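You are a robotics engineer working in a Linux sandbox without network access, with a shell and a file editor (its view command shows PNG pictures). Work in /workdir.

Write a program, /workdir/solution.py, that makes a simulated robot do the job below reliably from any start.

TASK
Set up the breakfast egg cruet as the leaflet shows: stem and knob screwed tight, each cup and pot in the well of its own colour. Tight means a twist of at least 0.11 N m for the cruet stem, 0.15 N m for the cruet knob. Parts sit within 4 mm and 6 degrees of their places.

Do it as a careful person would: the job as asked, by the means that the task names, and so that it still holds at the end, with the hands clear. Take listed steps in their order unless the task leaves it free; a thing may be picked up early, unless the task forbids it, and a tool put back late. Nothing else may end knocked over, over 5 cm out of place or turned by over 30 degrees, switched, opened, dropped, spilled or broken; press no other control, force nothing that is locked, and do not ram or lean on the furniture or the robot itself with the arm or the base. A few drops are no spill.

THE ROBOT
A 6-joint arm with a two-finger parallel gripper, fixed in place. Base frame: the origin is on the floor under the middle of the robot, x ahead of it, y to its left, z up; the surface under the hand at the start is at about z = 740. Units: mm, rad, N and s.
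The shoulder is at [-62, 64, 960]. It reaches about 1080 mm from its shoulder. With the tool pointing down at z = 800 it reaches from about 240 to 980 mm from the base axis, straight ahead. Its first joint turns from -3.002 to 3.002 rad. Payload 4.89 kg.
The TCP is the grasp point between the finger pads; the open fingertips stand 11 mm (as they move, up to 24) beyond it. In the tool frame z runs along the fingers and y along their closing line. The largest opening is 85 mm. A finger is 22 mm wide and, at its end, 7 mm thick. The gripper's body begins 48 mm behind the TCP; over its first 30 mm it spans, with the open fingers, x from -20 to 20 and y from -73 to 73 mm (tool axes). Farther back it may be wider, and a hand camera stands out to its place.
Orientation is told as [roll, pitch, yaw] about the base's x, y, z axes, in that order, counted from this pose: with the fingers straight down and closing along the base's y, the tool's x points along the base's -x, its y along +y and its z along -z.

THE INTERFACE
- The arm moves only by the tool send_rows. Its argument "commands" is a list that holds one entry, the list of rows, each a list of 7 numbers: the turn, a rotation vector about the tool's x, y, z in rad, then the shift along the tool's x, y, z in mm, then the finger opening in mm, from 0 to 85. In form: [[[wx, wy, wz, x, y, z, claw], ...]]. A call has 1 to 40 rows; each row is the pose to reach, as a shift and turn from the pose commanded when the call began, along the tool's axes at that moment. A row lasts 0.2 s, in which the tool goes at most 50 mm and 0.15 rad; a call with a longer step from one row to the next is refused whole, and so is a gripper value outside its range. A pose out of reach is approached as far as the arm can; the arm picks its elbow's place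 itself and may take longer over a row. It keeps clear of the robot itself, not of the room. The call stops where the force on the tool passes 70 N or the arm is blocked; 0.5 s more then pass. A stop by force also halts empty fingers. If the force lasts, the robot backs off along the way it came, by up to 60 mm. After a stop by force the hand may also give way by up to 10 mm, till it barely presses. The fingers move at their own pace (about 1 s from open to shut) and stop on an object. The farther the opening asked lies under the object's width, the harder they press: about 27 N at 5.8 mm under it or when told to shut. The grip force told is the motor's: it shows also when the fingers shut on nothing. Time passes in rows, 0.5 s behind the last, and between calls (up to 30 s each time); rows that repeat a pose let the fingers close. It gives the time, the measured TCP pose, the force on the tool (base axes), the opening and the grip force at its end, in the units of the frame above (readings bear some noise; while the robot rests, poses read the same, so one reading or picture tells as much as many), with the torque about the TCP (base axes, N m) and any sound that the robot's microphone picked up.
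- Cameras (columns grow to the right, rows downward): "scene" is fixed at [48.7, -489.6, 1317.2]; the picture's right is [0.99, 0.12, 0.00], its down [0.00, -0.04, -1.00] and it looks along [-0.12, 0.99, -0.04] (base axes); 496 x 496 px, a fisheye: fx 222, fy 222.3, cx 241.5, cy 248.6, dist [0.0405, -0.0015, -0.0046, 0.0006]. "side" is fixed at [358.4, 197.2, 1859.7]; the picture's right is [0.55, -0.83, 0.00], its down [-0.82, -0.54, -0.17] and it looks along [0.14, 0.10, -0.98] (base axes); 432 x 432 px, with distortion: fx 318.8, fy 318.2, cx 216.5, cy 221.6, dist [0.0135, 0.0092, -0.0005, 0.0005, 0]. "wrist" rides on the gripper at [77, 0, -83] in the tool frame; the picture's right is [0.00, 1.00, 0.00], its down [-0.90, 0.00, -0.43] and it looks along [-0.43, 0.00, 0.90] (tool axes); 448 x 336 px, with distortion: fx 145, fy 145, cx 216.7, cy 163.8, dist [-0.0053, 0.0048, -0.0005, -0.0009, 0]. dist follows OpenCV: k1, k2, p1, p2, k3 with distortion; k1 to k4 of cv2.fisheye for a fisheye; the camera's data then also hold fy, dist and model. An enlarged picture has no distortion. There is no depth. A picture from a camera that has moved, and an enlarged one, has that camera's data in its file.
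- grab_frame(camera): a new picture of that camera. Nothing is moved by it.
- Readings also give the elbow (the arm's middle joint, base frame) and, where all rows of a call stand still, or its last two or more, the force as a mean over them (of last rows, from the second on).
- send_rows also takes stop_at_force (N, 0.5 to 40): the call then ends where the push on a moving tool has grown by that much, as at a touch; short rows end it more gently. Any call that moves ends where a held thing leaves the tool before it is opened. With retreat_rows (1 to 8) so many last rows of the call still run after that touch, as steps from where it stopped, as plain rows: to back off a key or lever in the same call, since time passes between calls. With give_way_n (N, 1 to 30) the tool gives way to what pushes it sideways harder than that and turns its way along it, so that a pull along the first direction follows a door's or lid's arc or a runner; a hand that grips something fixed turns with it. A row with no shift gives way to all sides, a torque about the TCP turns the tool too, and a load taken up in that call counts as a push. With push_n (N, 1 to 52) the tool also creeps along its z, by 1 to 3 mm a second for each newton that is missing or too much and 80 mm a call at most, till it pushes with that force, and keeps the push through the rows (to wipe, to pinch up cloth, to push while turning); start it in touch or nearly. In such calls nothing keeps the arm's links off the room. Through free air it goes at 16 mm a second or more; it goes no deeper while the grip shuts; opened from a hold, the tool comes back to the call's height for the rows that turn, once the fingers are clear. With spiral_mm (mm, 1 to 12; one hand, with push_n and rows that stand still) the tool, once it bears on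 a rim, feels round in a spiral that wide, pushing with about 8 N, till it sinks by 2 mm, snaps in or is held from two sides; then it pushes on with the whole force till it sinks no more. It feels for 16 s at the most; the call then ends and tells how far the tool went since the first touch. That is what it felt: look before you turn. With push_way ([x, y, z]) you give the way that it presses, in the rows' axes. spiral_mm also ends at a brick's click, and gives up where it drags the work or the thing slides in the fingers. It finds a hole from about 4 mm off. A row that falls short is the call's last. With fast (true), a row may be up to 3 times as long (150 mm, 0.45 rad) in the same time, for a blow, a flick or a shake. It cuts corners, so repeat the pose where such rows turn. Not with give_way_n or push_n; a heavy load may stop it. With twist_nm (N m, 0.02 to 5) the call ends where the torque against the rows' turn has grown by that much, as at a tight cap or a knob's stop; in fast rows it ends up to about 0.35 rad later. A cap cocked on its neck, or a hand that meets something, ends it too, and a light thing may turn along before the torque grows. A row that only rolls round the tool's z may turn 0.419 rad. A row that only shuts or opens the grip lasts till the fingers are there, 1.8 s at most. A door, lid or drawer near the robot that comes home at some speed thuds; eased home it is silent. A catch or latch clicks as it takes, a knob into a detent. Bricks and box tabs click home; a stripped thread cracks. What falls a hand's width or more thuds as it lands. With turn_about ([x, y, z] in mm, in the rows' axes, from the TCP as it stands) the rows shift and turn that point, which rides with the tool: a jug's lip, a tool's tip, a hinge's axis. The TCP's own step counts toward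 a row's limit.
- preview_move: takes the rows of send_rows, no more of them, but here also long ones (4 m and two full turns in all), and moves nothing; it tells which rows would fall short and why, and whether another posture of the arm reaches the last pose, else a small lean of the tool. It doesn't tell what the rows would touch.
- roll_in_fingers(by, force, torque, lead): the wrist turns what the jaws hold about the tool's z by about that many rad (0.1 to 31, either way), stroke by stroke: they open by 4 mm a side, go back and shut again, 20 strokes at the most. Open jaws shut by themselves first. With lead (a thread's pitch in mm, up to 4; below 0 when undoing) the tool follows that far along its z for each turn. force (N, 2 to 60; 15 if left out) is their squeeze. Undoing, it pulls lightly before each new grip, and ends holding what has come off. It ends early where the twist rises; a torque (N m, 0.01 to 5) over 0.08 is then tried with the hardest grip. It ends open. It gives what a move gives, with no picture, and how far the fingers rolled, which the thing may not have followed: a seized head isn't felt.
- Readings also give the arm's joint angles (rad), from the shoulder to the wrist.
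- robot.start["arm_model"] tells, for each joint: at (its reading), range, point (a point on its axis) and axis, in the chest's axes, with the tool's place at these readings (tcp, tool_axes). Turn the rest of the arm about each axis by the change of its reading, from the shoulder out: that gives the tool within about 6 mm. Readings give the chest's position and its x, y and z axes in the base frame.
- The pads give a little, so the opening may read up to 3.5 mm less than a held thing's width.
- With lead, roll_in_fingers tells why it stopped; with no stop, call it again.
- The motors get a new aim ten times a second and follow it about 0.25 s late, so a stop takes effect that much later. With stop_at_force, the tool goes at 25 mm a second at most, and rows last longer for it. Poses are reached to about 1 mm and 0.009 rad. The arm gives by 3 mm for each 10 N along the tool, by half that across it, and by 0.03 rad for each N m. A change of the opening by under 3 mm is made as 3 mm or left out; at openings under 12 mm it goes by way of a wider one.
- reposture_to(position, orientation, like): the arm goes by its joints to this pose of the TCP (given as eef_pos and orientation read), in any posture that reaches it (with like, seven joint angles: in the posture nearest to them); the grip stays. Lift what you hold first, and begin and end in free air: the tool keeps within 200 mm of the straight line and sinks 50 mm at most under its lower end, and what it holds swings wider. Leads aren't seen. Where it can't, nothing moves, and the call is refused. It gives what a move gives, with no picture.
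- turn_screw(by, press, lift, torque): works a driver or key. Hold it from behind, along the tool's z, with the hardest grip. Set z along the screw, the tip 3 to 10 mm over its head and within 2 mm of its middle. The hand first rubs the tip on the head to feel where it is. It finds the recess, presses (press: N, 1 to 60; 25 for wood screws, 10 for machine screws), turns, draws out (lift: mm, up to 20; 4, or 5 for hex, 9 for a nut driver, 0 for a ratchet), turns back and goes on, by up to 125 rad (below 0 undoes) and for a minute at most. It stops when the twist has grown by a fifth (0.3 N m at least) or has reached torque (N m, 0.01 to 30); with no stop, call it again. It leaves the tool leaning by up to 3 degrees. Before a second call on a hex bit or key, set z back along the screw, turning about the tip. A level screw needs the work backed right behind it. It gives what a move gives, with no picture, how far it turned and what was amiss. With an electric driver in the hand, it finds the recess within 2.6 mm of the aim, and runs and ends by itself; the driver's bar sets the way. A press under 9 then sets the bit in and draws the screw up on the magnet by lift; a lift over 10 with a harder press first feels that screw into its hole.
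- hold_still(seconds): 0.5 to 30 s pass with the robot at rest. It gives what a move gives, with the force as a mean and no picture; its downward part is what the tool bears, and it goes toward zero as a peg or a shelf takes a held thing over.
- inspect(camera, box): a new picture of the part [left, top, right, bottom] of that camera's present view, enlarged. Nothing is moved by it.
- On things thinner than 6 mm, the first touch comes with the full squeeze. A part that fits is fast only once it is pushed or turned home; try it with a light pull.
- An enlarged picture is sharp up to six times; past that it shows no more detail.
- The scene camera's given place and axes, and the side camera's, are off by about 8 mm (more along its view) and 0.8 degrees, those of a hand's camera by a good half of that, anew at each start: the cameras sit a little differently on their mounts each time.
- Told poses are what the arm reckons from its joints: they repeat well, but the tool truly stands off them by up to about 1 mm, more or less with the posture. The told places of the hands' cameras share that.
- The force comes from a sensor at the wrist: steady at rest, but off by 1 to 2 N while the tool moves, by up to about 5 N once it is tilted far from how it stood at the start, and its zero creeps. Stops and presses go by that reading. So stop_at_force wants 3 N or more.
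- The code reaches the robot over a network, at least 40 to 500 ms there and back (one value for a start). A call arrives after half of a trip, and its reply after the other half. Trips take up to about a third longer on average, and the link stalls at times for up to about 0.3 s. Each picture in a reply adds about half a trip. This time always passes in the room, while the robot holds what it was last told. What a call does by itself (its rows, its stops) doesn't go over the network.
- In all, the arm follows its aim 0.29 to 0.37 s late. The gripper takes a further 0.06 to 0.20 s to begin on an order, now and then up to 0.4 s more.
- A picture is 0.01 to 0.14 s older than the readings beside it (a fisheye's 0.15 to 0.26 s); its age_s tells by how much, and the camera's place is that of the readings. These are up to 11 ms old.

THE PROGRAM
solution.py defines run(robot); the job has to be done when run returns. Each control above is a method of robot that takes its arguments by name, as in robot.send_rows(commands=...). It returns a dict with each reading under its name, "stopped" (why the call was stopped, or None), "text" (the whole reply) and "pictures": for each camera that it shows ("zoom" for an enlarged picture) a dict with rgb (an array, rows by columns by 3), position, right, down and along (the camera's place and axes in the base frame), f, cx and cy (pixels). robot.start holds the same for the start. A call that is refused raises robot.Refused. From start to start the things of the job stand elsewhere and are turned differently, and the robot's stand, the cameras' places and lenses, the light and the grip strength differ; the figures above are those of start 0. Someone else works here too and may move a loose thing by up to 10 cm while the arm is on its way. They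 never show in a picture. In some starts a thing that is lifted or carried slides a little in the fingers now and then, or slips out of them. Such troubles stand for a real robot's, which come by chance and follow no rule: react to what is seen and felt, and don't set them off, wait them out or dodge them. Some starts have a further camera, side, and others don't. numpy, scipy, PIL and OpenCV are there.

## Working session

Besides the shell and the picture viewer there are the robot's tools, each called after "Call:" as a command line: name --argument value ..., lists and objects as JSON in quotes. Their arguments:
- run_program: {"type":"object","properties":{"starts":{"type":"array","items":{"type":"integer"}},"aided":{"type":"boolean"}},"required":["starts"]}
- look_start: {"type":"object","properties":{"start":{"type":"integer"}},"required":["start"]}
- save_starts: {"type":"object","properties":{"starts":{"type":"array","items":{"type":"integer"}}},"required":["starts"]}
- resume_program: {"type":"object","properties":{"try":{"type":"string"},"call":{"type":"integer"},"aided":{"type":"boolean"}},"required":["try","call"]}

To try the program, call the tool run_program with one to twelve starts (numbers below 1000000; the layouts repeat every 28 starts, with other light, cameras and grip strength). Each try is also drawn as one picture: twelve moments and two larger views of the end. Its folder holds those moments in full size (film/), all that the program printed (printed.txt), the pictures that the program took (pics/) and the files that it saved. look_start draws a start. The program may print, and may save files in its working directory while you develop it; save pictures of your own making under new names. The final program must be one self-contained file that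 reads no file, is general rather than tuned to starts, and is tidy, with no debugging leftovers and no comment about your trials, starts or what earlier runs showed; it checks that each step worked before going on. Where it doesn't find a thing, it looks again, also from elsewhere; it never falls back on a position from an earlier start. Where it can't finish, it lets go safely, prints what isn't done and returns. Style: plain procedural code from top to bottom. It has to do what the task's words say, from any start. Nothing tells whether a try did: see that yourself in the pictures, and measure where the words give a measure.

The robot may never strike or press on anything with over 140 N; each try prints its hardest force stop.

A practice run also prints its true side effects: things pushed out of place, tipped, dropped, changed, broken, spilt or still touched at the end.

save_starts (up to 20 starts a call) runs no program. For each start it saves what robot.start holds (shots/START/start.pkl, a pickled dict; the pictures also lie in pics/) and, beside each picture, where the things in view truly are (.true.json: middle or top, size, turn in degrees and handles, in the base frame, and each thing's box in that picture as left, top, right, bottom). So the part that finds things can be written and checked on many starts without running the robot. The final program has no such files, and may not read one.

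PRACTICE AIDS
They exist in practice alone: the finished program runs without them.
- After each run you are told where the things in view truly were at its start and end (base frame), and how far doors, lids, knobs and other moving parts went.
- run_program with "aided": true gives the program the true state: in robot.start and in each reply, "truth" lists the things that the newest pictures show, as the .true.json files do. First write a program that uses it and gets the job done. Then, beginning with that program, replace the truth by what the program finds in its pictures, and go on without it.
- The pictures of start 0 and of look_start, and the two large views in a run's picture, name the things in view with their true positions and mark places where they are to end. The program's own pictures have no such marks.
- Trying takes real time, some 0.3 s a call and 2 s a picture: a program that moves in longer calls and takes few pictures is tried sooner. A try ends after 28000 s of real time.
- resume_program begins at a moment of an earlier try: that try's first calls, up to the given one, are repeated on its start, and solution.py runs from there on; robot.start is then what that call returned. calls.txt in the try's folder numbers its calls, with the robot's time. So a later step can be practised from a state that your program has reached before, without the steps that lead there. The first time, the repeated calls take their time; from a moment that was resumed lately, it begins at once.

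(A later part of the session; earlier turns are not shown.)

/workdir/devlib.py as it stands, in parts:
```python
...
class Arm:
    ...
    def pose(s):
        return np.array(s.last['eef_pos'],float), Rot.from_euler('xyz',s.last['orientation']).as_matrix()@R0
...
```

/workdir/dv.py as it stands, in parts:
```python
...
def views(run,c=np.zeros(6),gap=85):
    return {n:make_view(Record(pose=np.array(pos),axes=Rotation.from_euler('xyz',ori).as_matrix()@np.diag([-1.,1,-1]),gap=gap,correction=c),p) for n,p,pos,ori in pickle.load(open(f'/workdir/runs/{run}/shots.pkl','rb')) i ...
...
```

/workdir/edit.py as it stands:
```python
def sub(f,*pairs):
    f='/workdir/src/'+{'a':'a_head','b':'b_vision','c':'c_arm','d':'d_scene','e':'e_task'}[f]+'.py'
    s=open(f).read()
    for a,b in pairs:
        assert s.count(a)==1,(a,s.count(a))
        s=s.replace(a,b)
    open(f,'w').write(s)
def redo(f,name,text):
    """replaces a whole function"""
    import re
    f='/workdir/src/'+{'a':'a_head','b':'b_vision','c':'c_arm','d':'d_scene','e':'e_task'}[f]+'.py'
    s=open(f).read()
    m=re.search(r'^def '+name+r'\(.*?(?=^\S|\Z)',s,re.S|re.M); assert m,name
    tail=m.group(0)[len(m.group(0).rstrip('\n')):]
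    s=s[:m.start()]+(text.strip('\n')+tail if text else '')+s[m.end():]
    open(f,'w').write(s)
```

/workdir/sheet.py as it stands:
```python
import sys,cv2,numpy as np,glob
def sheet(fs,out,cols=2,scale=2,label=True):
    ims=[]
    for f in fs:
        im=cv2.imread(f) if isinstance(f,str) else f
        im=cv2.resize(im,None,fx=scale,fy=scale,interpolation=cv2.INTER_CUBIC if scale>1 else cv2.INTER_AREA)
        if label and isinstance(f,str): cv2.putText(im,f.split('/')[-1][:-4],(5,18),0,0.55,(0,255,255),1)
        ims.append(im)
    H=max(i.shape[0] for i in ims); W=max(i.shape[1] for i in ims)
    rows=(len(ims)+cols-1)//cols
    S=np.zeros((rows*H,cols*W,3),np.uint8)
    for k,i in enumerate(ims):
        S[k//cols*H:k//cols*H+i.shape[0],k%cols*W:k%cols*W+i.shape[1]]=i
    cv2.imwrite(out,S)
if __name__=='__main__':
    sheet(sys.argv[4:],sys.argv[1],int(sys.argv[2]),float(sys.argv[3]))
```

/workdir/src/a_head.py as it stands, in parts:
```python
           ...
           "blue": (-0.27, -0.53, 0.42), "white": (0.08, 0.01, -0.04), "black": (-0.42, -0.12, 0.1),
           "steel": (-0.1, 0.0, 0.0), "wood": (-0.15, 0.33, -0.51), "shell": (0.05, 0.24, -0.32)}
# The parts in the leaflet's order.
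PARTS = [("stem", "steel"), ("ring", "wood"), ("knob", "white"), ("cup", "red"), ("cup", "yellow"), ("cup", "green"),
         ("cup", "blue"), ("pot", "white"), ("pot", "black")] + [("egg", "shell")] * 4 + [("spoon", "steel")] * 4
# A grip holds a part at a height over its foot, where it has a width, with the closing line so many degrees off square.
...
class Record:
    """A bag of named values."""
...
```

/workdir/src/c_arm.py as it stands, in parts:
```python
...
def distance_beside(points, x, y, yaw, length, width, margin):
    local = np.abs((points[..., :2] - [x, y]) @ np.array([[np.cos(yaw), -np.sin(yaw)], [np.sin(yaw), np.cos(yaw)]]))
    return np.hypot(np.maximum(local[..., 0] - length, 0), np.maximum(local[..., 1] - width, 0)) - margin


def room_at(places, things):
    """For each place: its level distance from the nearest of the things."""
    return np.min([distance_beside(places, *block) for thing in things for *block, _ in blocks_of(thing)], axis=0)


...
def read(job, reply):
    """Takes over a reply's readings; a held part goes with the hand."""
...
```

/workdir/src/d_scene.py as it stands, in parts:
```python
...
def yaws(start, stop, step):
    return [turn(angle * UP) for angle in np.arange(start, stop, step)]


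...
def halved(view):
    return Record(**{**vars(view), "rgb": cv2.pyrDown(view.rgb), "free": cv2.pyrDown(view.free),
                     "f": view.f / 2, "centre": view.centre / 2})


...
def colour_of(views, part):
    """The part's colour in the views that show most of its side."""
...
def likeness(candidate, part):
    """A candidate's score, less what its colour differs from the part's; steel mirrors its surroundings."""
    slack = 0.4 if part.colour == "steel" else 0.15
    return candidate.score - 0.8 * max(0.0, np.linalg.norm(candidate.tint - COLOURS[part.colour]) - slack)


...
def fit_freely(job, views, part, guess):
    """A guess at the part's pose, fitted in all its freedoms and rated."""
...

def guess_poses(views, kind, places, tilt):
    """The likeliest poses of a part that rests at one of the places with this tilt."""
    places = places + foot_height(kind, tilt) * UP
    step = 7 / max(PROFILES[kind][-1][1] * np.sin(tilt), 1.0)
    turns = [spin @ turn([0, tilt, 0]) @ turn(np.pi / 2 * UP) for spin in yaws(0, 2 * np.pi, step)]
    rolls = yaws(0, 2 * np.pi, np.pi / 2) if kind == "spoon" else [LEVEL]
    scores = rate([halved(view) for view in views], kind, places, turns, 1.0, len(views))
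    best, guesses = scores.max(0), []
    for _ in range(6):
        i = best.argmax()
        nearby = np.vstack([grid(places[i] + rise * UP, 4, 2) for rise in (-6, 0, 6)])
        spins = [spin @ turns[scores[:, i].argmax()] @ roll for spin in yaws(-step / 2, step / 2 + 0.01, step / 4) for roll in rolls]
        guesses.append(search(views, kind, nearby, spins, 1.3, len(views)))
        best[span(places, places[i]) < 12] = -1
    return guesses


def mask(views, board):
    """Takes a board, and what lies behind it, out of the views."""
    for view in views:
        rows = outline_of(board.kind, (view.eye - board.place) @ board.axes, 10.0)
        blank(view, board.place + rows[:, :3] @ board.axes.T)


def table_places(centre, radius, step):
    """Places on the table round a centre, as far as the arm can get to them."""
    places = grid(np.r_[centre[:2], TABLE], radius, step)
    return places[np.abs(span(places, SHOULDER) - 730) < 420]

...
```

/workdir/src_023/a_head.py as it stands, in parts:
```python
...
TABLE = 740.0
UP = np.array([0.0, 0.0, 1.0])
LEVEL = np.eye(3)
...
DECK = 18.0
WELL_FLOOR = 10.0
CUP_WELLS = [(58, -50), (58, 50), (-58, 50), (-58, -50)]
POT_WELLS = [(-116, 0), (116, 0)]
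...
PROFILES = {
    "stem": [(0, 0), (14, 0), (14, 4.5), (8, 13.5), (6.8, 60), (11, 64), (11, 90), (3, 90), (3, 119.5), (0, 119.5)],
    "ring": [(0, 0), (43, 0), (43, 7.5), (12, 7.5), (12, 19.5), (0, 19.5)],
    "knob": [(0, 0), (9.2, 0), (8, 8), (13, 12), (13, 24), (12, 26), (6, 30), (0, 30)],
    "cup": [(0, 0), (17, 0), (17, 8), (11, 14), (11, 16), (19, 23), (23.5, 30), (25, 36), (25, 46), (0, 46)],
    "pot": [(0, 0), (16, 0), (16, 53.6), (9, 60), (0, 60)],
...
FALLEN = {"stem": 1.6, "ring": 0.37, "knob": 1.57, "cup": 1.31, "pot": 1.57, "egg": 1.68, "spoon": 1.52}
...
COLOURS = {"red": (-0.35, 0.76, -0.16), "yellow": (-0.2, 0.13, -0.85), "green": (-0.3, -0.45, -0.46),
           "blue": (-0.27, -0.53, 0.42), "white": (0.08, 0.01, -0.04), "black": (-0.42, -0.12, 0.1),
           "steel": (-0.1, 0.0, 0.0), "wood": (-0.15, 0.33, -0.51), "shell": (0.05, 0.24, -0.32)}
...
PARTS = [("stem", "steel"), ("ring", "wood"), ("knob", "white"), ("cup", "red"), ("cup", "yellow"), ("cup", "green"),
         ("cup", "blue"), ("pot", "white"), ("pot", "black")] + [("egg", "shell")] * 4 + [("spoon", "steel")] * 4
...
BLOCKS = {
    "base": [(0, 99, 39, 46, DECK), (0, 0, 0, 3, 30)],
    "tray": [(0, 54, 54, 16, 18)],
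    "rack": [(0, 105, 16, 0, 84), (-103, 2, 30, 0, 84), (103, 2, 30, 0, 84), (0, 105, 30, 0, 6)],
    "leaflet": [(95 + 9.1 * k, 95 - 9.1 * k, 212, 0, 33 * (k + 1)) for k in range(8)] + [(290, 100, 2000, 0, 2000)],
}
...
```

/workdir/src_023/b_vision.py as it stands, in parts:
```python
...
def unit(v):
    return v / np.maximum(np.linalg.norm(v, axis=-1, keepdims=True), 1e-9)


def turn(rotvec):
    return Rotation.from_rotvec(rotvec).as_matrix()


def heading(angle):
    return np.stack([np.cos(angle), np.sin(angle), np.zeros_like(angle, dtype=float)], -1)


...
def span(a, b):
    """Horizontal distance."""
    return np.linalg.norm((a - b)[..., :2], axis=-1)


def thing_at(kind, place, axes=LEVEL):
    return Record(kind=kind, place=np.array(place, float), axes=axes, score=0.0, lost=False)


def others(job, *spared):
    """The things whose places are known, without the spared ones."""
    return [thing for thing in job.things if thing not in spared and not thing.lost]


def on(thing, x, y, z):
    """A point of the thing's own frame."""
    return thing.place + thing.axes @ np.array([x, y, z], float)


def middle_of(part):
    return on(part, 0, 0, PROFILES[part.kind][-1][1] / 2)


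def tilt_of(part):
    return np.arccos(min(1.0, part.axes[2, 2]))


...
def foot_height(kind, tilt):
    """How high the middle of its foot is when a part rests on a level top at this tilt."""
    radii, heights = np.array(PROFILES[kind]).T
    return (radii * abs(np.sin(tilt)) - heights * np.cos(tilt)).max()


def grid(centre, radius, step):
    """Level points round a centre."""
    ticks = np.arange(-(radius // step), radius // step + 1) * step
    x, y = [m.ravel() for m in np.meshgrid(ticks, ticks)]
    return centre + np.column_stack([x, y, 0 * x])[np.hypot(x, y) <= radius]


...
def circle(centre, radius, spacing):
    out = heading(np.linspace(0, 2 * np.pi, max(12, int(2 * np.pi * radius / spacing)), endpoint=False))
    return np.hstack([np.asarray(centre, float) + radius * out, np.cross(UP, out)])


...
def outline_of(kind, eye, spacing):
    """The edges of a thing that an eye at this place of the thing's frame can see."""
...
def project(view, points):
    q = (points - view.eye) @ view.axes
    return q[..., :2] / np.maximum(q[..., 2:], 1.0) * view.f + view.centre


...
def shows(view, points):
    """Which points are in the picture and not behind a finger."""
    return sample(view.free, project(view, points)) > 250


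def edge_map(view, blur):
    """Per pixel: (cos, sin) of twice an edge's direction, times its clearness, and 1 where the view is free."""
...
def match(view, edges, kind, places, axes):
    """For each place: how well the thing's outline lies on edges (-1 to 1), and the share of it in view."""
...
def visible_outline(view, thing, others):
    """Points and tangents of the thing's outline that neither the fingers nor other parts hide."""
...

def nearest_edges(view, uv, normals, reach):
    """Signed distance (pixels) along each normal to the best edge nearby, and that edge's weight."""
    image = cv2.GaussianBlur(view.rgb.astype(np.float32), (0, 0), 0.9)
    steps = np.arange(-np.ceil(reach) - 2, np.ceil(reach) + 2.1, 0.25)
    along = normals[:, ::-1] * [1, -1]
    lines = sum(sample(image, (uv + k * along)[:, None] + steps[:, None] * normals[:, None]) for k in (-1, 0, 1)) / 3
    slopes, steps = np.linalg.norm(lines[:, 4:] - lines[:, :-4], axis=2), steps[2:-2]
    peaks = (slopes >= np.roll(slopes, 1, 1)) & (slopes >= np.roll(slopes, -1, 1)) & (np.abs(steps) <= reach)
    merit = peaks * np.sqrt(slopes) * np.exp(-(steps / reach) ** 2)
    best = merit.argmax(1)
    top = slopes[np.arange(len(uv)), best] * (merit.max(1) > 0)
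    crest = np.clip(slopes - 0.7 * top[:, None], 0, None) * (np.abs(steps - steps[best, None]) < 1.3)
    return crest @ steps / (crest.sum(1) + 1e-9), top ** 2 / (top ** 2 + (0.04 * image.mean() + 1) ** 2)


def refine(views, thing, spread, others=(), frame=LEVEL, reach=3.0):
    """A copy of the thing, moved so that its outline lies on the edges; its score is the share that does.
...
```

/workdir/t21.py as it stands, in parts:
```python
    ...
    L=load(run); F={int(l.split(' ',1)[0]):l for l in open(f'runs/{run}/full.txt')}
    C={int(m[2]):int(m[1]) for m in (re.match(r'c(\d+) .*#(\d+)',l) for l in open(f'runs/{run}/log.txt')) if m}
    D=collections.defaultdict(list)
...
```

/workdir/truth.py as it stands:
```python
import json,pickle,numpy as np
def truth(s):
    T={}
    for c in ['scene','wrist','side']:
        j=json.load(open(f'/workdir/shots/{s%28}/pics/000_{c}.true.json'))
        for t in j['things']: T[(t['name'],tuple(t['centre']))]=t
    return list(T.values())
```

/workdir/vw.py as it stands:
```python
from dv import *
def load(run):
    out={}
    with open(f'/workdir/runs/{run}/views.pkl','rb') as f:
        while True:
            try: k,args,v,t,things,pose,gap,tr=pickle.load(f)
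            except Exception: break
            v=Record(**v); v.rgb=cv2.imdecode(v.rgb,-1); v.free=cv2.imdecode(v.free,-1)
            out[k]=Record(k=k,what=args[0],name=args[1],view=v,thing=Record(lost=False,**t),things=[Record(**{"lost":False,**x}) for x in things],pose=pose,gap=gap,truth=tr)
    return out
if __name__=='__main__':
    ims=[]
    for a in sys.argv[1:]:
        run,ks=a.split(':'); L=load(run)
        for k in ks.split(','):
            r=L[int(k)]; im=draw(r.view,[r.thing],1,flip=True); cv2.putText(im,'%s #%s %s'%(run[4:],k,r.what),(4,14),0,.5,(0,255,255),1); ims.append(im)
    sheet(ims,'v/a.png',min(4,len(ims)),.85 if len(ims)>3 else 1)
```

```bash
cd /workdir && cat > mkbench.py <<'EOF'
from vw import *
import re,os
cases=[]
for run in sorted(os.listdir('runs')):
    if run[:3] not in ('018','019','020','022','023') or not os.path.exists(f'runs/{run}/views.pkl'): continue
    if ' close ' not in open(f'runs/{run}/log.txt').read(): continue
    L=load(run)
    for k,r in L.items():
        if r.what!='close' or k+2 not in L or L[k+1].what!='close2': continue
        vs=[L[k+i].view for i in range(3)]
        A=np.zeros((3,3));b=np.zeros(3)
        for v in vs:
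            d=unit(v.axes@np.r_[(np.array(v.rgb.shape[1::-1])/2-v.centre)/v.f,1]); P=np.eye(3)-np.outer(d,d); A+=P; b+=P@v.eye
        spot=np.r_[(r.pose[:3]+50*heading(r.pose[3]))[:2],TABLE]
        tri=np.linalg.solve(A,b)
        if span(spot,tri)>25: spot=np.r_[tri[:2],TABLE]
        kind=r.thing.kind; colour=r.name.split()[0] if kind in('cup','pot') else dict(PARTS)[kind]
        T=[t for t in r.truth if t['name'].endswith(kind) and (kind not in ('cup','pot') or colour in t['name'])]
        known=[x for x in r.things if x.kind==kind]
        H=58 if kind=='spoon' else PROFILES[kind][-1][1]/2
        T=[t for t in T if not any(np.linalg.norm(on(x,0,0,H)-t['centre'])<12 for x in known)]
        t=min(T,key=lambda t:span(np.array(t['centre']),spot)) if T else None
        cases.append(dict(run=run,k=k,kind=kind,colour=colour,spot=spot,t=t,old=(r.thing.place,r.thing.axes,r.thing.score)))
        print(run,k,r.name,spot.round(),t and (round(span(np.array(t['centre']),spot)),t['centre'],t.get('tilt')),round(r.thing.score,2)) if 0 else None
pickle.dump(cases,open('v/bench.pkl','wb'))
print(len(cases))
seen=set()
for c in cases:
    t=c['t']
    if t and span(np.array(t['centre']),c['spot'])<62:
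        key=(c['run'],c['kind'],tuple(np.round(np.array(t['centre'])/3)))
        if key in seen: continue
        seen.add(key); print(c['run'],c['k'],c['kind'],t['centre'],t.get('tilt'),round(c['old'][2],2),end=' ; ')
print(cases[0]['t'])
EOF
export OMP_NUM_THREADS=1 OPENBLAS_NUM_THREADS=1; sed -i 's/    part.grip = "handle" if part.fallen and part.kind == "spoon" else part.kind\n//' src/e_task.py; python3 mkbench.py
```

```text
210
020_start60 7 ring [778.0, 276.0, 750.0] 0 0.81 ; 020_start60 111 cup [573.0, 272.0, 777.0] 17 0.27 ; 020_start60 225 spoon [342.0, 201.0, 755.0] 102 0.55 ; 020_start63 7 ring [847.0, 276.0, 750.0] 0 0.87 ; 020_start63 87 egg [495.0, 47.0, 765.0] 51 0.67 ; 020_start63 180 egg [390.0, 363.0, 761.0] 96 0.94 ; 020_start63 185 egg [389.0, 361.0, 768.0] 0 0.96 ; 020_start63 199 spoon [366.0, 392.0, 746.0] 87 0.68 ; 020_start65 15 ring [817.0, 362.0, 750.0] 0 0.83 ; 020_start65 44 cup [541.0, 501.0, 763.0] 0 0.56 ; 020_start65 74 egg [636.0, 309.0, 761.0] 96 0.9 ; 020_start65 79 egg [294.0, 571.0, 768.0] 0 0.95 ; 020_start68 24 cup [319.0, 301.0, 763.0] 0 0.74 ; 020_start68 35 cup [638.0, 335.0, 775.0] 91 0.72 ; 020_start68 110 spoon [458.0, 403.0, 746.0] 87 0.78 ; 020_start68 115 spoon [392.0, 443.0, 746.0] 87 0.76 ; 020_start68 122 spoon [561.0, 505.0, 812.0] 0 0.45 ; 020_start69 122 egg [394.0, -457.0, 768.0] 0 0.8 ; 020_start69 152 egg [396.0, -458.0, 768.0] 0 0.61 ; 020_start71 27 cup [481.0, 336.0, 781.0] 75 0.4 ; 020_start71 104 cup [129.0, 525.0, 763.0] 180 0.29 ; 020_start71 215 spoon [491.0, 329.0, 861.0] 17 0.42 ; 020_start72 21 cup [335.0, 526.0, 763.0] 0 0.87 ; 020_start72 53 egg [727.0, 262.0, 768.0] 0 0.94 ; 020_start72 85 spoon [388.0, 228.0, 746.0] 87 0.74 ; 020_start76 6 ring [923.0, 242.0, 750.0] 0 0.89 ; 020_start76 50 cup [662.0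, 544.0, 763.0] 75 0.53 ; 020_start76 55 cup [396.0, 441.0, 763.0] 0 0.66 ; 020_start76 99 egg [468.0, 119.0, 761.0] 103 0.91 ; 020_start76 104 egg [391.0, 422.0, 760.0] 95 0.94 ; 020_start76 109 egg [397.0, 426.0, 768.0] 0 0.97 ; 020_start76 133 spoon [390.0, 479.0, 746.0] 87 0.83 ; 020_start77 120 spoon [562.0, 282.0, 764.0] 87 0.63 ; 020_start79 43 cup [307.0, 760.0, 763.0] 0 0.89 ; 020_start79 82 egg [400.0, 291.0, 804.0] 25 0.91 ; 020_start79 90 egg [305.0, 186.0, 761.0] 112 0.87 ; 020_start79 108 egg [302.0, 488.0, 768.0] 0 0.96 ; 020_start79 144 spoon [561.0, 251.0, 754.0] 103 0.56 ; 020_start79 152 spoon [530.0, 616.0, 828.0] 80 0.45 ; 020_start80 24 cup [440.0, 277.0, 771.0] 107 0.34 ; 020_start80 125 cup [409.0, 801.0, 763.0] 0 0.77 ; 020_start80 147 cup [423.0, 397.0, 763.0] 75 0.66 ; 020_start80 152 cup [403.0, 416.0, 763.0] 0 0.71 ; 020_start80 191 spoon [396.0, 532.0, 746.0] 87 0.8 ; 023_start110 10 ring [893.0, 321.0, 750.0] 0 0.87 ; 023_start84 74 spoon [494.0, 217.0, 764.0] 86 0.58 ; 023_start96 62 egg [999.0, 165.0, 768.0] 0 0.97 ; 023_start96 71 egg [938.0, 95.0, 768.0] 0 0.97 ; None
```

```bash
cd /workdir && cat > /tmp/e2.py <<'EOF'
from edit import *
redo('d','rate','''
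def rate(views, kind, places, turns, blur, best_of, offset=np.zeros(3)):
    """For each turn and place: the mean match of the thing's outline in the views that show it best.

    The offset leads from a place to the thing's origin, in the thing's own frame.
    """
    best = np.zeros((best_of + 1, len(turns), len(places)), np.float32)
    for view in views:
        edges = edge_map(view, blur)
        for k, axes in enumerate(turns):
            scores, shares = match(view, edges, kind, places + axes @ offset, axes)
            best[0, k] = scores * np.minimum(1, shares / 0.7)
        best.sort(axis=0)
    return best[1:].mean(0)
''')
redo('d','search','''
def search(views, kind, places, turns, blur=1.0, best_of=1, offset=np.zeros(3)):
    """The thing at the best of these places and turns."""
    scores = rate(views, kind, places, turns, blur, best_of, offset)
    k, i = np.unravel_index(scores.argmax(), scores.shape)
    thing = thing_at(kind, places[i] + turns[k] @ offset, turns[k])
    thing.score = scores[k, i]
    return thing
''')
redo('d','guess_poses','''
def guess_poses(views, kind, places, tilt):
    """The likeliest poses of a part that rests with this tilt at the height of one of the places, its middle over it."""
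    half = PROFILES[kind][-1][1] / 2
    middles, offset = places + (foot_height(kind, tilt) + half * np.cos(tilt)) * UP, -half * UP
    step = min(2 * np.pi, 4 / max(half * np.sin(tilt), 0.1))
    turns = [spin @ turn([0, tilt, 0]) @ turn(np.pi / 2 * UP) for spin in yaws(0, 2 * np.pi, step)]
    rolls = yaws(0, 2 * np.pi, np.pi / 2) if kind == "spoon" else [LEVEL]
    scores = rate([halved(view) for view in views], kind, middles, turns, 1.0, len(views), offset)
    best, guesses = scores.max(0), []
    for _ in range(5):
        i = best.argmax()
        nearby = np.vstack([grid(middles[i] + rise * UP, 4, 2) for rise in (-4, 0, 4)])
        spins = [spin @ turns[scores[:, i].argmax()] @ roll for spin in yaws(-step / 2, step / 2 + 0.01, step / 4) for roll in rolls]
        guesses.append(search(views, kind, nearby, spins, 1.3, len(views), offset))
        best[span(places, places[i]) < 10] = -1
    return guesses


def without(view, things):
    """A copy of the view in which the edges of these things are masked."""
    free = view.free.copy()
    for thing in things:
        width = 1.6 * view.f / np.linalg.norm(thing.place - view.eye)
        for u, v in project(view, visible_outline(view, thing, things)[0]):
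            cv2.circle(free, (round(u), round(v)), round(max(2, width)), 0, -1)
    return Record(**{**vars(view), "free": free})
''')
EOF
PYTHONPATH=/workdir python3 /tmp/e2.py; cat > bench.py <<'EOF'
from vw import *
import dv
cases=pickle.load(open('v/bench.pkl','rb'))
_L={}
def case(run,k):
    c=[c for c in cases if c['run']==run and c['k']==k][0]
    if run not in _L: _L.clear(); _L[run]=load(run)
    L=_L[run]; r=L[k]; vs=[L[k+i].view for i in range(3)]
    part=Record(kind=c['kind'],colour=c['colour'],lost=True,place=c['spot'],axes=LEVEL)
    job=Record(things=r.things+[part],parts=[t for t in r.things if t.kind in PROFILES]+[part],base=r.things[0],rack=[t for t in r.things if t.kind=='rack'][0],held=None)
    return c,job,part,vs
def err(c,f):
    t=c['t']
    if not t: return '-'
    H=58 if f.kind=='spoon' else PROFILES[f.kind][-1][1]/2
    return 'e%4.1f dt%4.0f'%(np.linalg.norm(on(f,0,0,H)-t['centre']),np.degrees(tilt_of(f))-(t.get('tilt') or 0))
HARD=[('020_start60',111),('020_start60',225),('020_start63',87),('020_start65',44),('020_start68',35),('020_start68',122),('020_start71',27),('020_start71',104),('020_start71',215),('020_start76',50),('020_start77',120),('020_start79',144),('020_start79',152),('020_start80',24),('020_start80',147),('023_start84',74)]
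EOF
cat > t30.py <<'EOF'
from bench import *
ims=[]
for run,k in HARD:
    c,job,part,vs=case(run,k); t=c['t']
    for v in vs[:3:2]:
        uv=project(v,np.array(t['centre'],float)); h=70*v.f/np.linalg.norm(v.eye-t['centre']); z=200/(2*h)
        M=np.array([[-z,0,100+z*uv[0]],[0,-z,100+z*uv[1]]]); im=cv2.warpAffine(v.rgb[...,::-1].copy(),M,(200,200),flags=cv2.INTER_CUBIC)
        cv2.putText(im,'%s #%d %s'%(run[9:],k,t.get('tilt')),(4,14),0,.45,(0,255,255),1); ims.append(im)
sheet(ims,'v/a.png',8,1)
EOF
export OMP_NUM_THREADS=1 OPENBLAS_NUM_THREADS=1; python3 t30.py
```

```text
(no output)
```

View /workdir/v/a.png

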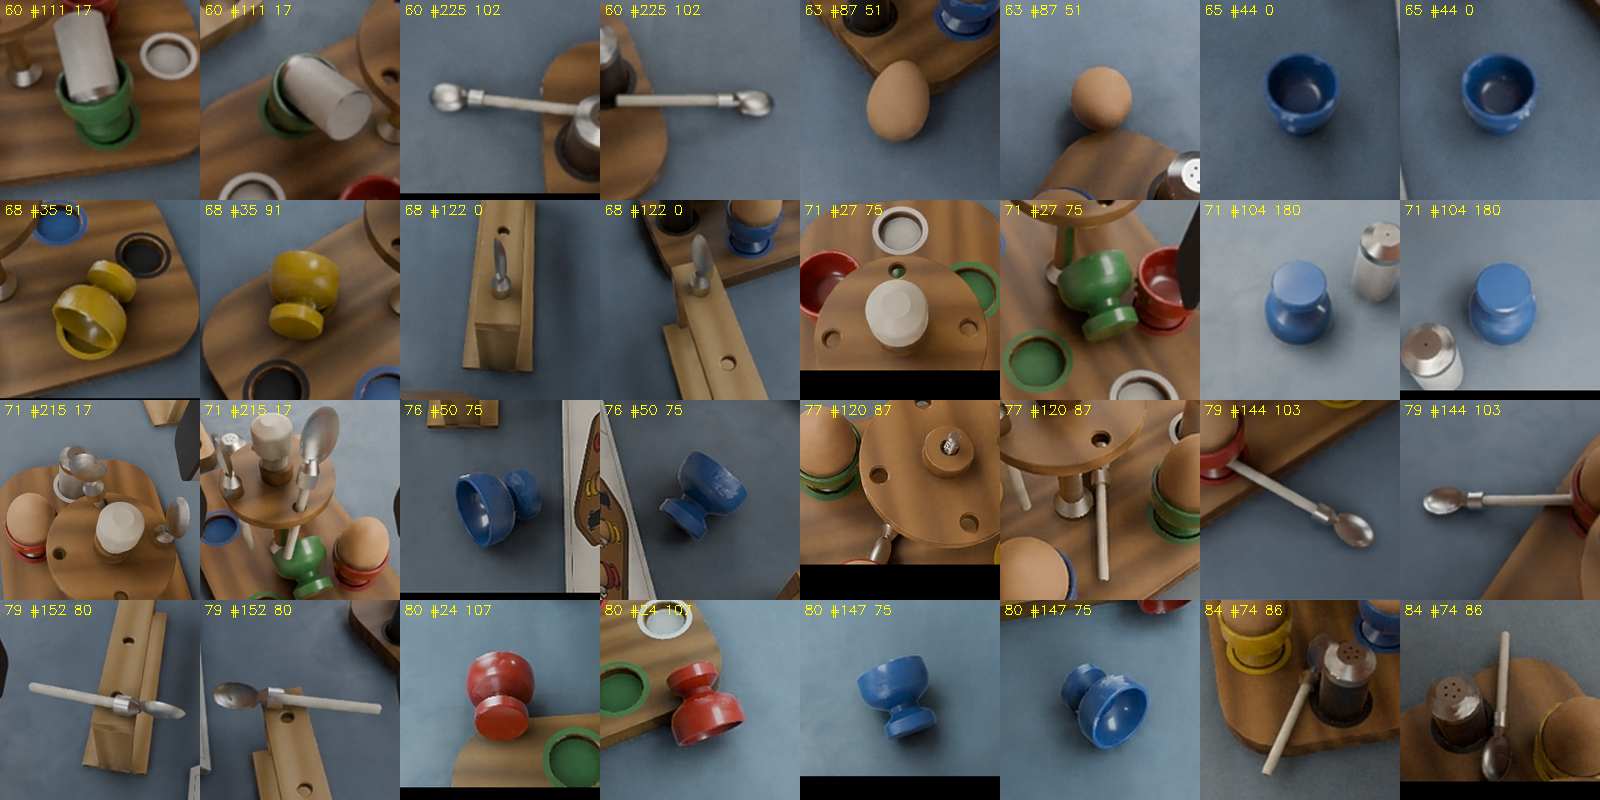

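```bash
cd /workdir && cat > t31.py <<'EOF'
from bench import *
def stage(job,views,part,centre,radius,tilts,rises,masked):
    known=others(job,part)
    vs=[without(v,known) for v in views] if masked else views
    places=grid(centre,radius,4)
    among=places[room_at(places,known)<12]
    places=np.vstack([places]+[among+r*UP for r in rises])
    guesses=sorted((g for tilt in tilts for g in guess_poses(vs,part.kind,places,tilt)),key=lambda g:-g.score)[:10]
    return sorted((fit_freely(job,vs,part,g) for g in guesses),key=lambda f:-f.score)
for run,k in HARD[int(sys.argv[1])::2]:
    c,job,part,vs=case(run,k); out=[]
    for masked in (0,1):
        for tilts,rises in (((0,FALLEN[part.kind]),(10,18,27,36,46,56,84)),(np.r_[0.3:3.15:0.28] if part.kind!='spoon' else np.r_[0.15:2.2:0.14],(10,18,36))):
            t0=time.time(); f=stage(job,vs,part,c['spot'],60,tilts,rises,masked)[0]
            out.append('%.2f %s (%.0fs)'%(f.score,err(c,f),time.time()-t0))
    print(run[9:],k,part.kind,c['t'].get('tilt'),'|',' | '.join(out),'tint %.2f'%np.linalg.norm(f.tint-COLOURS[part.colour]),flush=True)
EOF
export OMP_NUM_THREADS=1 OPENBLAS_NUM_THREADS=1; (timeout 570 python3 t31.py 0 > v/o0.txt 2>&1 & timeout 570 python3 t31.py 1 > v/o1.txt 2>&1; wait); cat v/o0.txt v/o1.txt
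```

```text
60 111 cup 17 | 0.02 e23.5 dt  59 (5s) | 0.25 e 3.0 dt 148 (12s) | 0.09 e 8.2 dt  59 (5s) | 0.35 e 5.1 dt 157 (13s) tint 0.28
63 87 egg 51 | 0.66 e 4.8 dt -49 (4s) | 0.93 e 0.9 dt  -1 (11s) | 0.68 e 4.5 dt -48 (4s) | 0.96 e 0.9 dt  -1 (11s) tint 0.11
68 35 cup 91 | 0.44 e24.2 dt -90 (5s) | 0.74 e 1.4 dt  -0 (13s) | 0.62 e 1.4 dt  -0 (5s) | 0.61 e 1.5 dt   0 (13s) tint 0.27
71 27 cup 75 | 0.25 e15.5 dt -74 (5s) | 0.43 e50.2 dt  86 (13s) | 0.23 e49.3 dt -74 (5s) | 0.35 e45.2 dt  90 (13s) tint 0.22
71 215 spoon 17 | 0.37 e10.2 dt -16 (9s) | 0.47 e27.1 dt  -8 (34s) | 0.33 e70.7 dt -16 (8s) | 0.22 e84.7 dt  16 (33s) tint 0.53
77 120 spoon 87 | 0.63 e 1.0 dt  -1 (8s) | 0.63 e 1.2 dt  -1 (32s) | 0.69 e33.8 dt  -1 (8s) | 0.61 e 0.8 dt   2 (33s) tint 0.36
79 152 spoon 80 | 0.40 e38.9 dt   9 (5s) | 0.44 e107.2 dt  10 (25s) | 0.82 e 0.3 dt  -0 (6s) | 0.41 e115.2 dt  10 (26s) tint 0.56
80 147 cup 75 | 0.66 e 0.5 dt   1 (3s) | 0.66 e 0.3 dt   3 (7s) | 0.66 e 0.5 dt   1 (3s) | 0.66 e 0.3 dt   3 (8s) tint 0.21
60 225 spoon 102 | 0.60 e46.5 dt -24 (6s) | 0.81 e 0.8 dt   1 (22s) | 0.61 e53.5 dt -23 (5s) | 0.76 e 0.9 dt   1 (22s) tint 0.39
65 44 cup 0 | 0.54 e 1.6 dt   1 (3s) | 0.42 e 3.9 dt  10 (7s) | 0.54 e 1.6 dt   1 (3s) | 0.42 e 3.9 dt  10 (7s) tint 0.32
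68 122 spoon 0 | 0.40 e42.5 dt   1 (6s) | 0.39 e89.1 dt  92 (29s) | 0.30 e35.6 dt   2 (7s) | 0.33 e36.8 dt  99 (29s) tint 0.44
71 104 cup 180 | 0.23 e 9.8 dt-177 (3s) | 0.50 e 1.3 dt  -1 (8s) | 0.24 e11.2 dt-179 (3s) | 0.52 e 1.3 dt  -1 (7s) tint 0.42
76 50 cup 75 | 0.53 e 1.1 dt   3 (3s) | 0.54 e 1.0 dt   3 (8s) | 0.54 e 1.0 dt   3 (3s) | 0.53 e 1.1 dt   3 (8s) tint 0.33
79 144 spoon 103 | 0.57 e 6.0 dt -15 (6s) | 0.82 e 1.1 dt   1 (23s) | 0.80 e35.3 dt -23 (6s) | 0.80 e35.0 dt -31 (24s) tint 0.33
80 24 cup 107 | 0.32 e 6.5 dt -29 (3s) | 0.61 e 2.0 dt   1 (8s) | 0.35 e11.2 dt -34 (4s) | 0.62 e 1.9 dt   2 (9s) tint 0.34
84 74 spoon 86 | 0.73 e 1.8 dt   1 (5s) | 0.73 e 1.8 dt   0 (27s) | 0.74 e 1.7 dt   0 (6s) | 0.74 e 1.6 dt  -0 (26s) tint 0.41
```

```bash
cd /workdir && cat > t31.py <<'EOF'
from bench import *
_rate=rate
def stage(job,views,part,centre,radius,best_of):
    known=others(job,part)
    dv.rate=lambda v,k,p,t,b,n,o=np.zeros(3):_rate(v,k,p,t,b,min(n,best_of),o)
    vs=[without(v,known) for v in views]
    places=grid(centre,radius,4)
    among=places[room_at(places,known)<12]
    guesses=[]
    for tilts,rises in (((0,FALLEN[part.kind]),(10,18,27,36,46,56,84)),(np.r_[0.3:3.15:0.28] if part.kind!='spoon' else np.r_[0.15:2.2:0.14],(10,18))):
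        P=np.vstack([places]+[among+r*UP for r in rises])
        guesses+=[g for tilt in tilts for g in guess_poses(vs,part.kind,P,tilt)]
    for g in guesses: g.tint=colour_of(views,g)
    guesses.sort(key=lambda g:-likeness(g,part))
    fits=[fit_freely(job,views,part,g) for g in guesses[:20]]
    i=int(np.argmax([f.score for f in fits]))
    return fits[i],i,guesses[i]
for run,k in HARD[int(sys.argv[1])::2]:
    c,job,part,vs=case(run,k); out=[]
    for best_of in (3,2):
            t0=time.time(); f,i,g=stage(job,vs,part,c['spot'],60,best_of)
            out.append('%.2f %s rank %d g%.2f (%.0fs)'%(f.score,err(c,f),i,g.score,time.time()-t0))
    print(run[9:],k,part.kind,c['t'].get('tilt'),'|',' | '.join(out),f.tint-COLOURS[part.colour],flush=True)
EOF
export OMP_NUM_THREADS=1 OPENBLAS_NUM_THREADS=1; (timeout 570 python3 t31.py 0 > v/o0.txt 2>&1 & timeout 570 python3 t31.py 1 > v/o1.txt 2>&1; wait); cat v/o0.txt v/o1.txt
```

```text
60 111 cup 17 | 0.34 e10.2 dt 128 rank 1 g0.36 (17s) | 0.31 e20.6 dt 158 rank 2 g0.28 (16s) [ 0.07  0.17 -0.06]
63 87 egg 51 | 0.93 e 0.9 dt  -1 rank 1 g0.85 (13s) | 0.93 e 0.9 dt  -1 rank 0 g0.91 (11s) [ 0.11  0.03 -0.01]
68 35 cup 91 | 0.74 e 1.4 dt  -0 rank 3 g0.40 (15s) | 0.73 e 1.4 dt  -0 rank 0 g0.50 (15s) [0.13 0.02 0.04]
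71 27 cup 75 | 0.36 e44.9 dt  89 rank 2 g0.27 (16s) | 0.32 e44.6 dt  90 rank 12 g0.35 (16s) [ 0.16  0.2  -0.07]
71 215 spoon 17 | 0.34 e111.5 dt  72 rank 13 g0.22 (35s) | 0.34 e111.5 dt  72 rank 6 g0.32 (35s) [ 0.04  0.32 -0.37]
77 120 spoon 87 | 0.58 e21.7 dt   9 rank 5 g0.36 (35s) | 0.64 e 0.9 dt  -1 rank 0 g0.53 (34s) [ 0.31  0.1  -0.13]
79 152 spoon 80 | 0.83 e 0.4 dt   0 rank 0 g0.48 (27s) | 0.48 e 9.1 dt   6 rank 0 g0.49 (26s) [ 0.34  0.04 -0.07]
80 147 cup 75 | 0.66 e 0.3 dt   3 rank 1 g0.53 (10s) | 0.68 e 1.0 dt   0 rank 2 g0.49 (9s) [ 0.18  0.03 -0.05]
60 225 spoon 102 | 0.81 e 0.8 dt   1 rank 0 g0.58 (26s) | 0.80 e 0.9 dt   1 rank 1 g0.58 (23s) [ 0.38  0.06 -0.09]
65 44 cup 0 | 0.54 e 1.6 dt   1 rank 0 g0.65 (9s) | 0.55 e 1.6 dt   1 rank 0 g0.68 (10s) [0.05 0.33 0.  ]
68 122 spoon 0 | 0.43 e81.9 dt  86 rank 2 g0.40 (29s) | 0.38 e75.4 dt  80 rank 5 g0.35 (29s) [-0.   -0.07  0.03]
71 104 cup 180 | 0.50 e 1.3 dt  -1 rank 1 g0.73 (10s) | 0.50 e 1.3 dt  -1 rank 1 g0.74 (10s) [ 0.33  0.26 -0.13]
76 50 cup 75 | 0.54 e 1.0 dt   3 rank 1 g0.52 (10s) | 0.55 e 1.1 dt   1 rank 4 g0.50 (10s) [ 0.23  0.22 -0.05]
79 144 spoon 103 | 0.86 e46.0 dt -26 rank 17 g0.42 (26s) | 0.78 e 2.0 dt   4 rank 3 g0.53 (26s) [ 0.31  0.05 -0.1 ]
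80 24 cup 107 | 0.61 e 2.0 dt   1 rank 10 g0.40 (11s) | 0.61 e 2.0 dt   1 rank 10 g0.46 (12s) [ 0.32 -0.08  0.04]
84 74 spoon 86 | 0.73 e 1.8 dt   0 rank 2 g0.54 (28s) | 0.74 e 1.8 dt   0 rank 2 g0.57 (27s) [ 0.37  0.09 -0.17]
```

```bash
cd /workdir && cat > /tmp/e3.py <<'EOF'
from edit import *
sub('a',('''"steel": (-0.1, 0.0, 0.0), "wood": (-0.15, 0.33, -0.51), "shell": (0.05, 0.24, -0.32)}''',
'''"steel": (-0.1, 0.0, 0.0), "wood": (-0.15, 0.33, -0.51), "shell": (0.05, 0.24, -0.32),
           "ivory": (0.18, 0.06, -0.11)}'''),('[("spoon", "steel")] * 4','[("spoon", "ivory")] * 4'))
redo('d','likeness','''
def likeness(candidate, part, slack=0.15):
    """A candidate's score, less what its colour differs from the part's; steel mirrors its surroundings."""
    slack = 0.4 if part.colour == "steel" else slack
    return candidate.score - 0.8 * max(0.0, np.linalg.norm(candidate.tint - COLOURS[part.colour]) - slack)
''')
redo('d','guess_poses','''
def guess_poses(views, kind, places, tilt):
    """The likeliest poses of a part that rests with this tilt at the height of one of the places, its middle over it."""
    offset = -PROFILES[kind][-1][1] / 2 * UP
    middles = places + (foot_height(kind, tilt) - offset[2] * np.cos(tilt)) * UP
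    step = 4 / max(-offset[2] * np.sin(tilt), 0.1)
    turns = [spin @ turn([0, tilt, 0]) @ turn(np.pi / 2 * UP) for spin in yaws(0, 2 * np.pi, step)]
    scores = rate(views, kind, middles, turns, 1.0, len(views), offset)
    best, guesses = scores.max(0), []
    for _ in range(5):
        i = best.argmax()
        axes = turns[scores[:, i].argmax()]
        guesses.append(thing_at(kind, middles[i] + axes @ offset, axes))
        guesses[-1].score = best[i]
        best[span(places, places[i]) < 10] = -1
    return guesses
''')
redo('d','fit_freely','''
def rims_of(kind):
    """Points round the corners of a part's profile, in its own frame."""
    return np.vstack([circle([0, 0, h], r, 99)[:, :3] for r, h in PROFILES[kind][1:-1]])


def is_possible(job, part, found):
    """Whether the part can be in this pose: not sunk into the table or the base, nor where another part is."""
    points = (found.place + rims_of(found.kind) @ found.axes.T - job.base.place) @ job.base.axes
    in_well = np.min([span(points, np.r_[well, 0]) for well in CUP_WELLS + POT_WELLS], axis=0) < 26
    floor = np.where(in_well, WELL_FLOOR, DECK) * (distance_beside(points, 0, 0, 0, *BLOCKS["base"][0][1:4]) < -3)
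    taken = [np.linalg.norm(middle_of(other) - middle_of(found)) < 18 for other in others(job, part) if other in job.parts]
    return (points[:, 2] > floor - 4).all() and not any(taken)


def fit_freely(job, views, part, guess):
    """A guess at the part's pose, searched round, fitted in all its freedoms and rated."""
    offset = -PROFILES[part.kind][-1][1] / 2 * UP
    nearby = np.vstack([grid(middle_of(guess) + rise * UP, 4, 2) for rise in range(-6, 7, 2)])
    tips = [guess.axes @ turn(tip / offset[2]) for tip in grid(np.zeros(3), 5, 2)]
    found = search(views, part.kind, nearby, tips, 1.3, len(views), offset)
    if part.kind == "spoon":
        along = middle_of(found) + np.arange(-44, 45, 2)[:, None] * found.axes[:, 2]
        rolls = [found.axes @ flip @ roll for flip in (LEVEL, turn([np.pi, 0, 0])) for roll in yaws(0, 2 * np.pi, np.pi / 4)]
        found = search(views, part.kind, along, rolls, 1.3, len(views), offset)
    for reach in (5.0, 3.0):
        found = refine(views, found, [3, 3, 3, 0.1, 0.1, 0.1], others(job, part), reach=reach)
    found.tint = colour_of(views, found)
    shown = np.mean([share_shown(view, found, others(job, part)) for view in views])
    found.score = likeness(found, part, 0.27) * min(1.0, shown + 0.25) * is_possible(job, part, found)
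    return found
''')
sub('b',('''def nearest_edges(''','''def share_shown(view, thing, others):
    """How much of the thing's outline the view shows."""
    points = visible_outline(view, thing, others)[0]
    eye = (view.eye - thing.place) @ thing.axes
    return len(points) / max(1, len(outline_of(thing.kind, eye, max(1.0, 3 * np.linalg.norm(eye) / view.f))))


def nearest_edges('''))
EOF
PYTHONPATH=/workdir python3 /tmp/e3.py; cat > t31.py <<'EOF'
from bench import *
def stage(job,views,part,centre,radius):
    known=others(job,part)
    vs=[halved(without(v,known)) for v in views]
    places=grid(centre,radius,4)
    among=places[room_at(places,known)<12]
    guesses=[]
    for tilts,rises in (((0,FALLEN[part.kind]),(10,18,27,36,46,56,84)),(np.r_[0.3:3.15:0.28] if part.kind!='spoon' else np.r_[0.15:2.2:0.14],(10,18))):
        P=np.vstack([places]+[among+r*UP for r in rises])
        guesses+=[g for tilt in tilts for g in guess_poses(vs,part.kind,P,tilt)]
    for g in guesses: g.tint=colour_of(views,g)
    guesses.sort(key=lambda g:-likeness(g,part,.27)*is_possible(job,part,g))
    fits=[fit_freely(job,views,part,g) for g in guesses[:24]]
    i=int(np.argmax([f.score for f in fits]))
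    wrong=[f.score for f in fits if np.linalg.norm(middle_of(f)-middle_of(fits[i]))>8]
    first=min(j for j,f in enumerate(fits) if np.linalg.norm(middle_of(f)-middle_of(fits[i]))<2)
    return fits[i],first,guesses[first],max(wrong,default=0)
for run,k in HARD[int(sys.argv[1])::2]:
    c,job,part,vs=case(run,k); out=[]
    t0=time.time(); f,i,g,w=stage(job,vs,part,c['spot'],60)
    out.append('%.2f %s rank %d g%.2f next %.2f (%.0fs)'%(f.score,err(c,f),i,g.score,w,time.time()-t0))
    print(run[9:],k,part.kind,c['t'].get('tilt'),'|',' | '.join(out),f.tint-COLOURS[part.colour],flush=True)
EOF
export OMP_NUM_THREADS=1 OPENBLAS_NUM_THREADS=1; sed -i "s/colour=c\['colour'\]/colour='ivory' if c['kind']=='spoon' else c['colour']/" bench.py; (timeout 570 python3 t31.py 0 > v/o0.txt 2>&1 & timeout 570 python3 t31.py 1 > v/o1.txt 2>&1; wait); cat v/o0.txt v/o1.txt
```

```text
60 111 cup 17 | 0.44 e 8.7 dt 152 rank 2 g0.26 next 0.41 (16s) [ 0.09  0.2  -0.  ]
63 87 egg 51 | 0.95 e 1.0 dt  -4 rank 0 g0.84 next 0.45 (13s) [ 0.11  0.03 -0.01]
68 35 cup 91 | 0.73 e 1.4 dt  -0 rank 0 g0.33 next 0.47 (16s) [0.13 0.02 0.05]
71 27 cup 75 | 0.30 e47.1 dt  63 rank 1 g0.24 next 0.28 (16s) [ 0.21  0.14 -0.03]
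71 215 spoon 17 | 0.17 e95.9 dt  77 rank 12 g0.20 next 0.17 (33s) [-0.21  0.25 -0.35]
77 120 spoon 87 | 0.65 e 1.6 dt   6 rank 1 g0.38 next 0.48 (33s) [ 0.03  0.04 -0.02]
79 152 spoon 80 | 0.83 e 0.4 dt   0 rank 0 g0.40 next 0.59 (26s) [ 0.06 -0.02  0.04]
80 147 cup 75 | 0.71 e 0.3 dt   1 rank 0 g0.45 next 0.39 (10s) [ 0.19  0.04 -0.06]
60 225 spoon 102 | 0.80 e 0.9 dt   1 rank 0 g0.52 next 0.48 (25s) [ 0.1  -0.    0.02]
65 44 cup 0 | 0.65 e 1.7 dt   0 rank 0 g0.63 next 0.38 (10s) [ 0.07  0.32 -0.01]
68 122 spoon 0 | 0.36 e40.6 dt  93 rank 0 g0.32 next 0.34 (29s) [-0.02  0.13 -0.21]
71 104 cup 180 | 0.61 e 1.4 dt  -1 rank 0 g0.62 next 0.40 (9s) [ 0.32  0.25 -0.13]
76 50 cup 75 | 0.64 e 1.0 dt   3 rank 0 g0.47 next 0.41 (10s) [ 0.23  0.23 -0.04]
79 144 spoon 103 | 0.82 e 1.1 dt   1 rank 1 g0.47 next 0.66 (24s) [0.02 0.03 0.01]
80 24 cup 107 | 0.71 e 1.9 dt   2 rank 0 g0.50 next 0.39 (11s) [ 0.33 -0.08  0.06]
84 74 spoon 86 | 0.76 e 1.8 dt   0 rank 0 g0.52 next 0.54 (27s) [ 0.09  0.04 -0.06]
```

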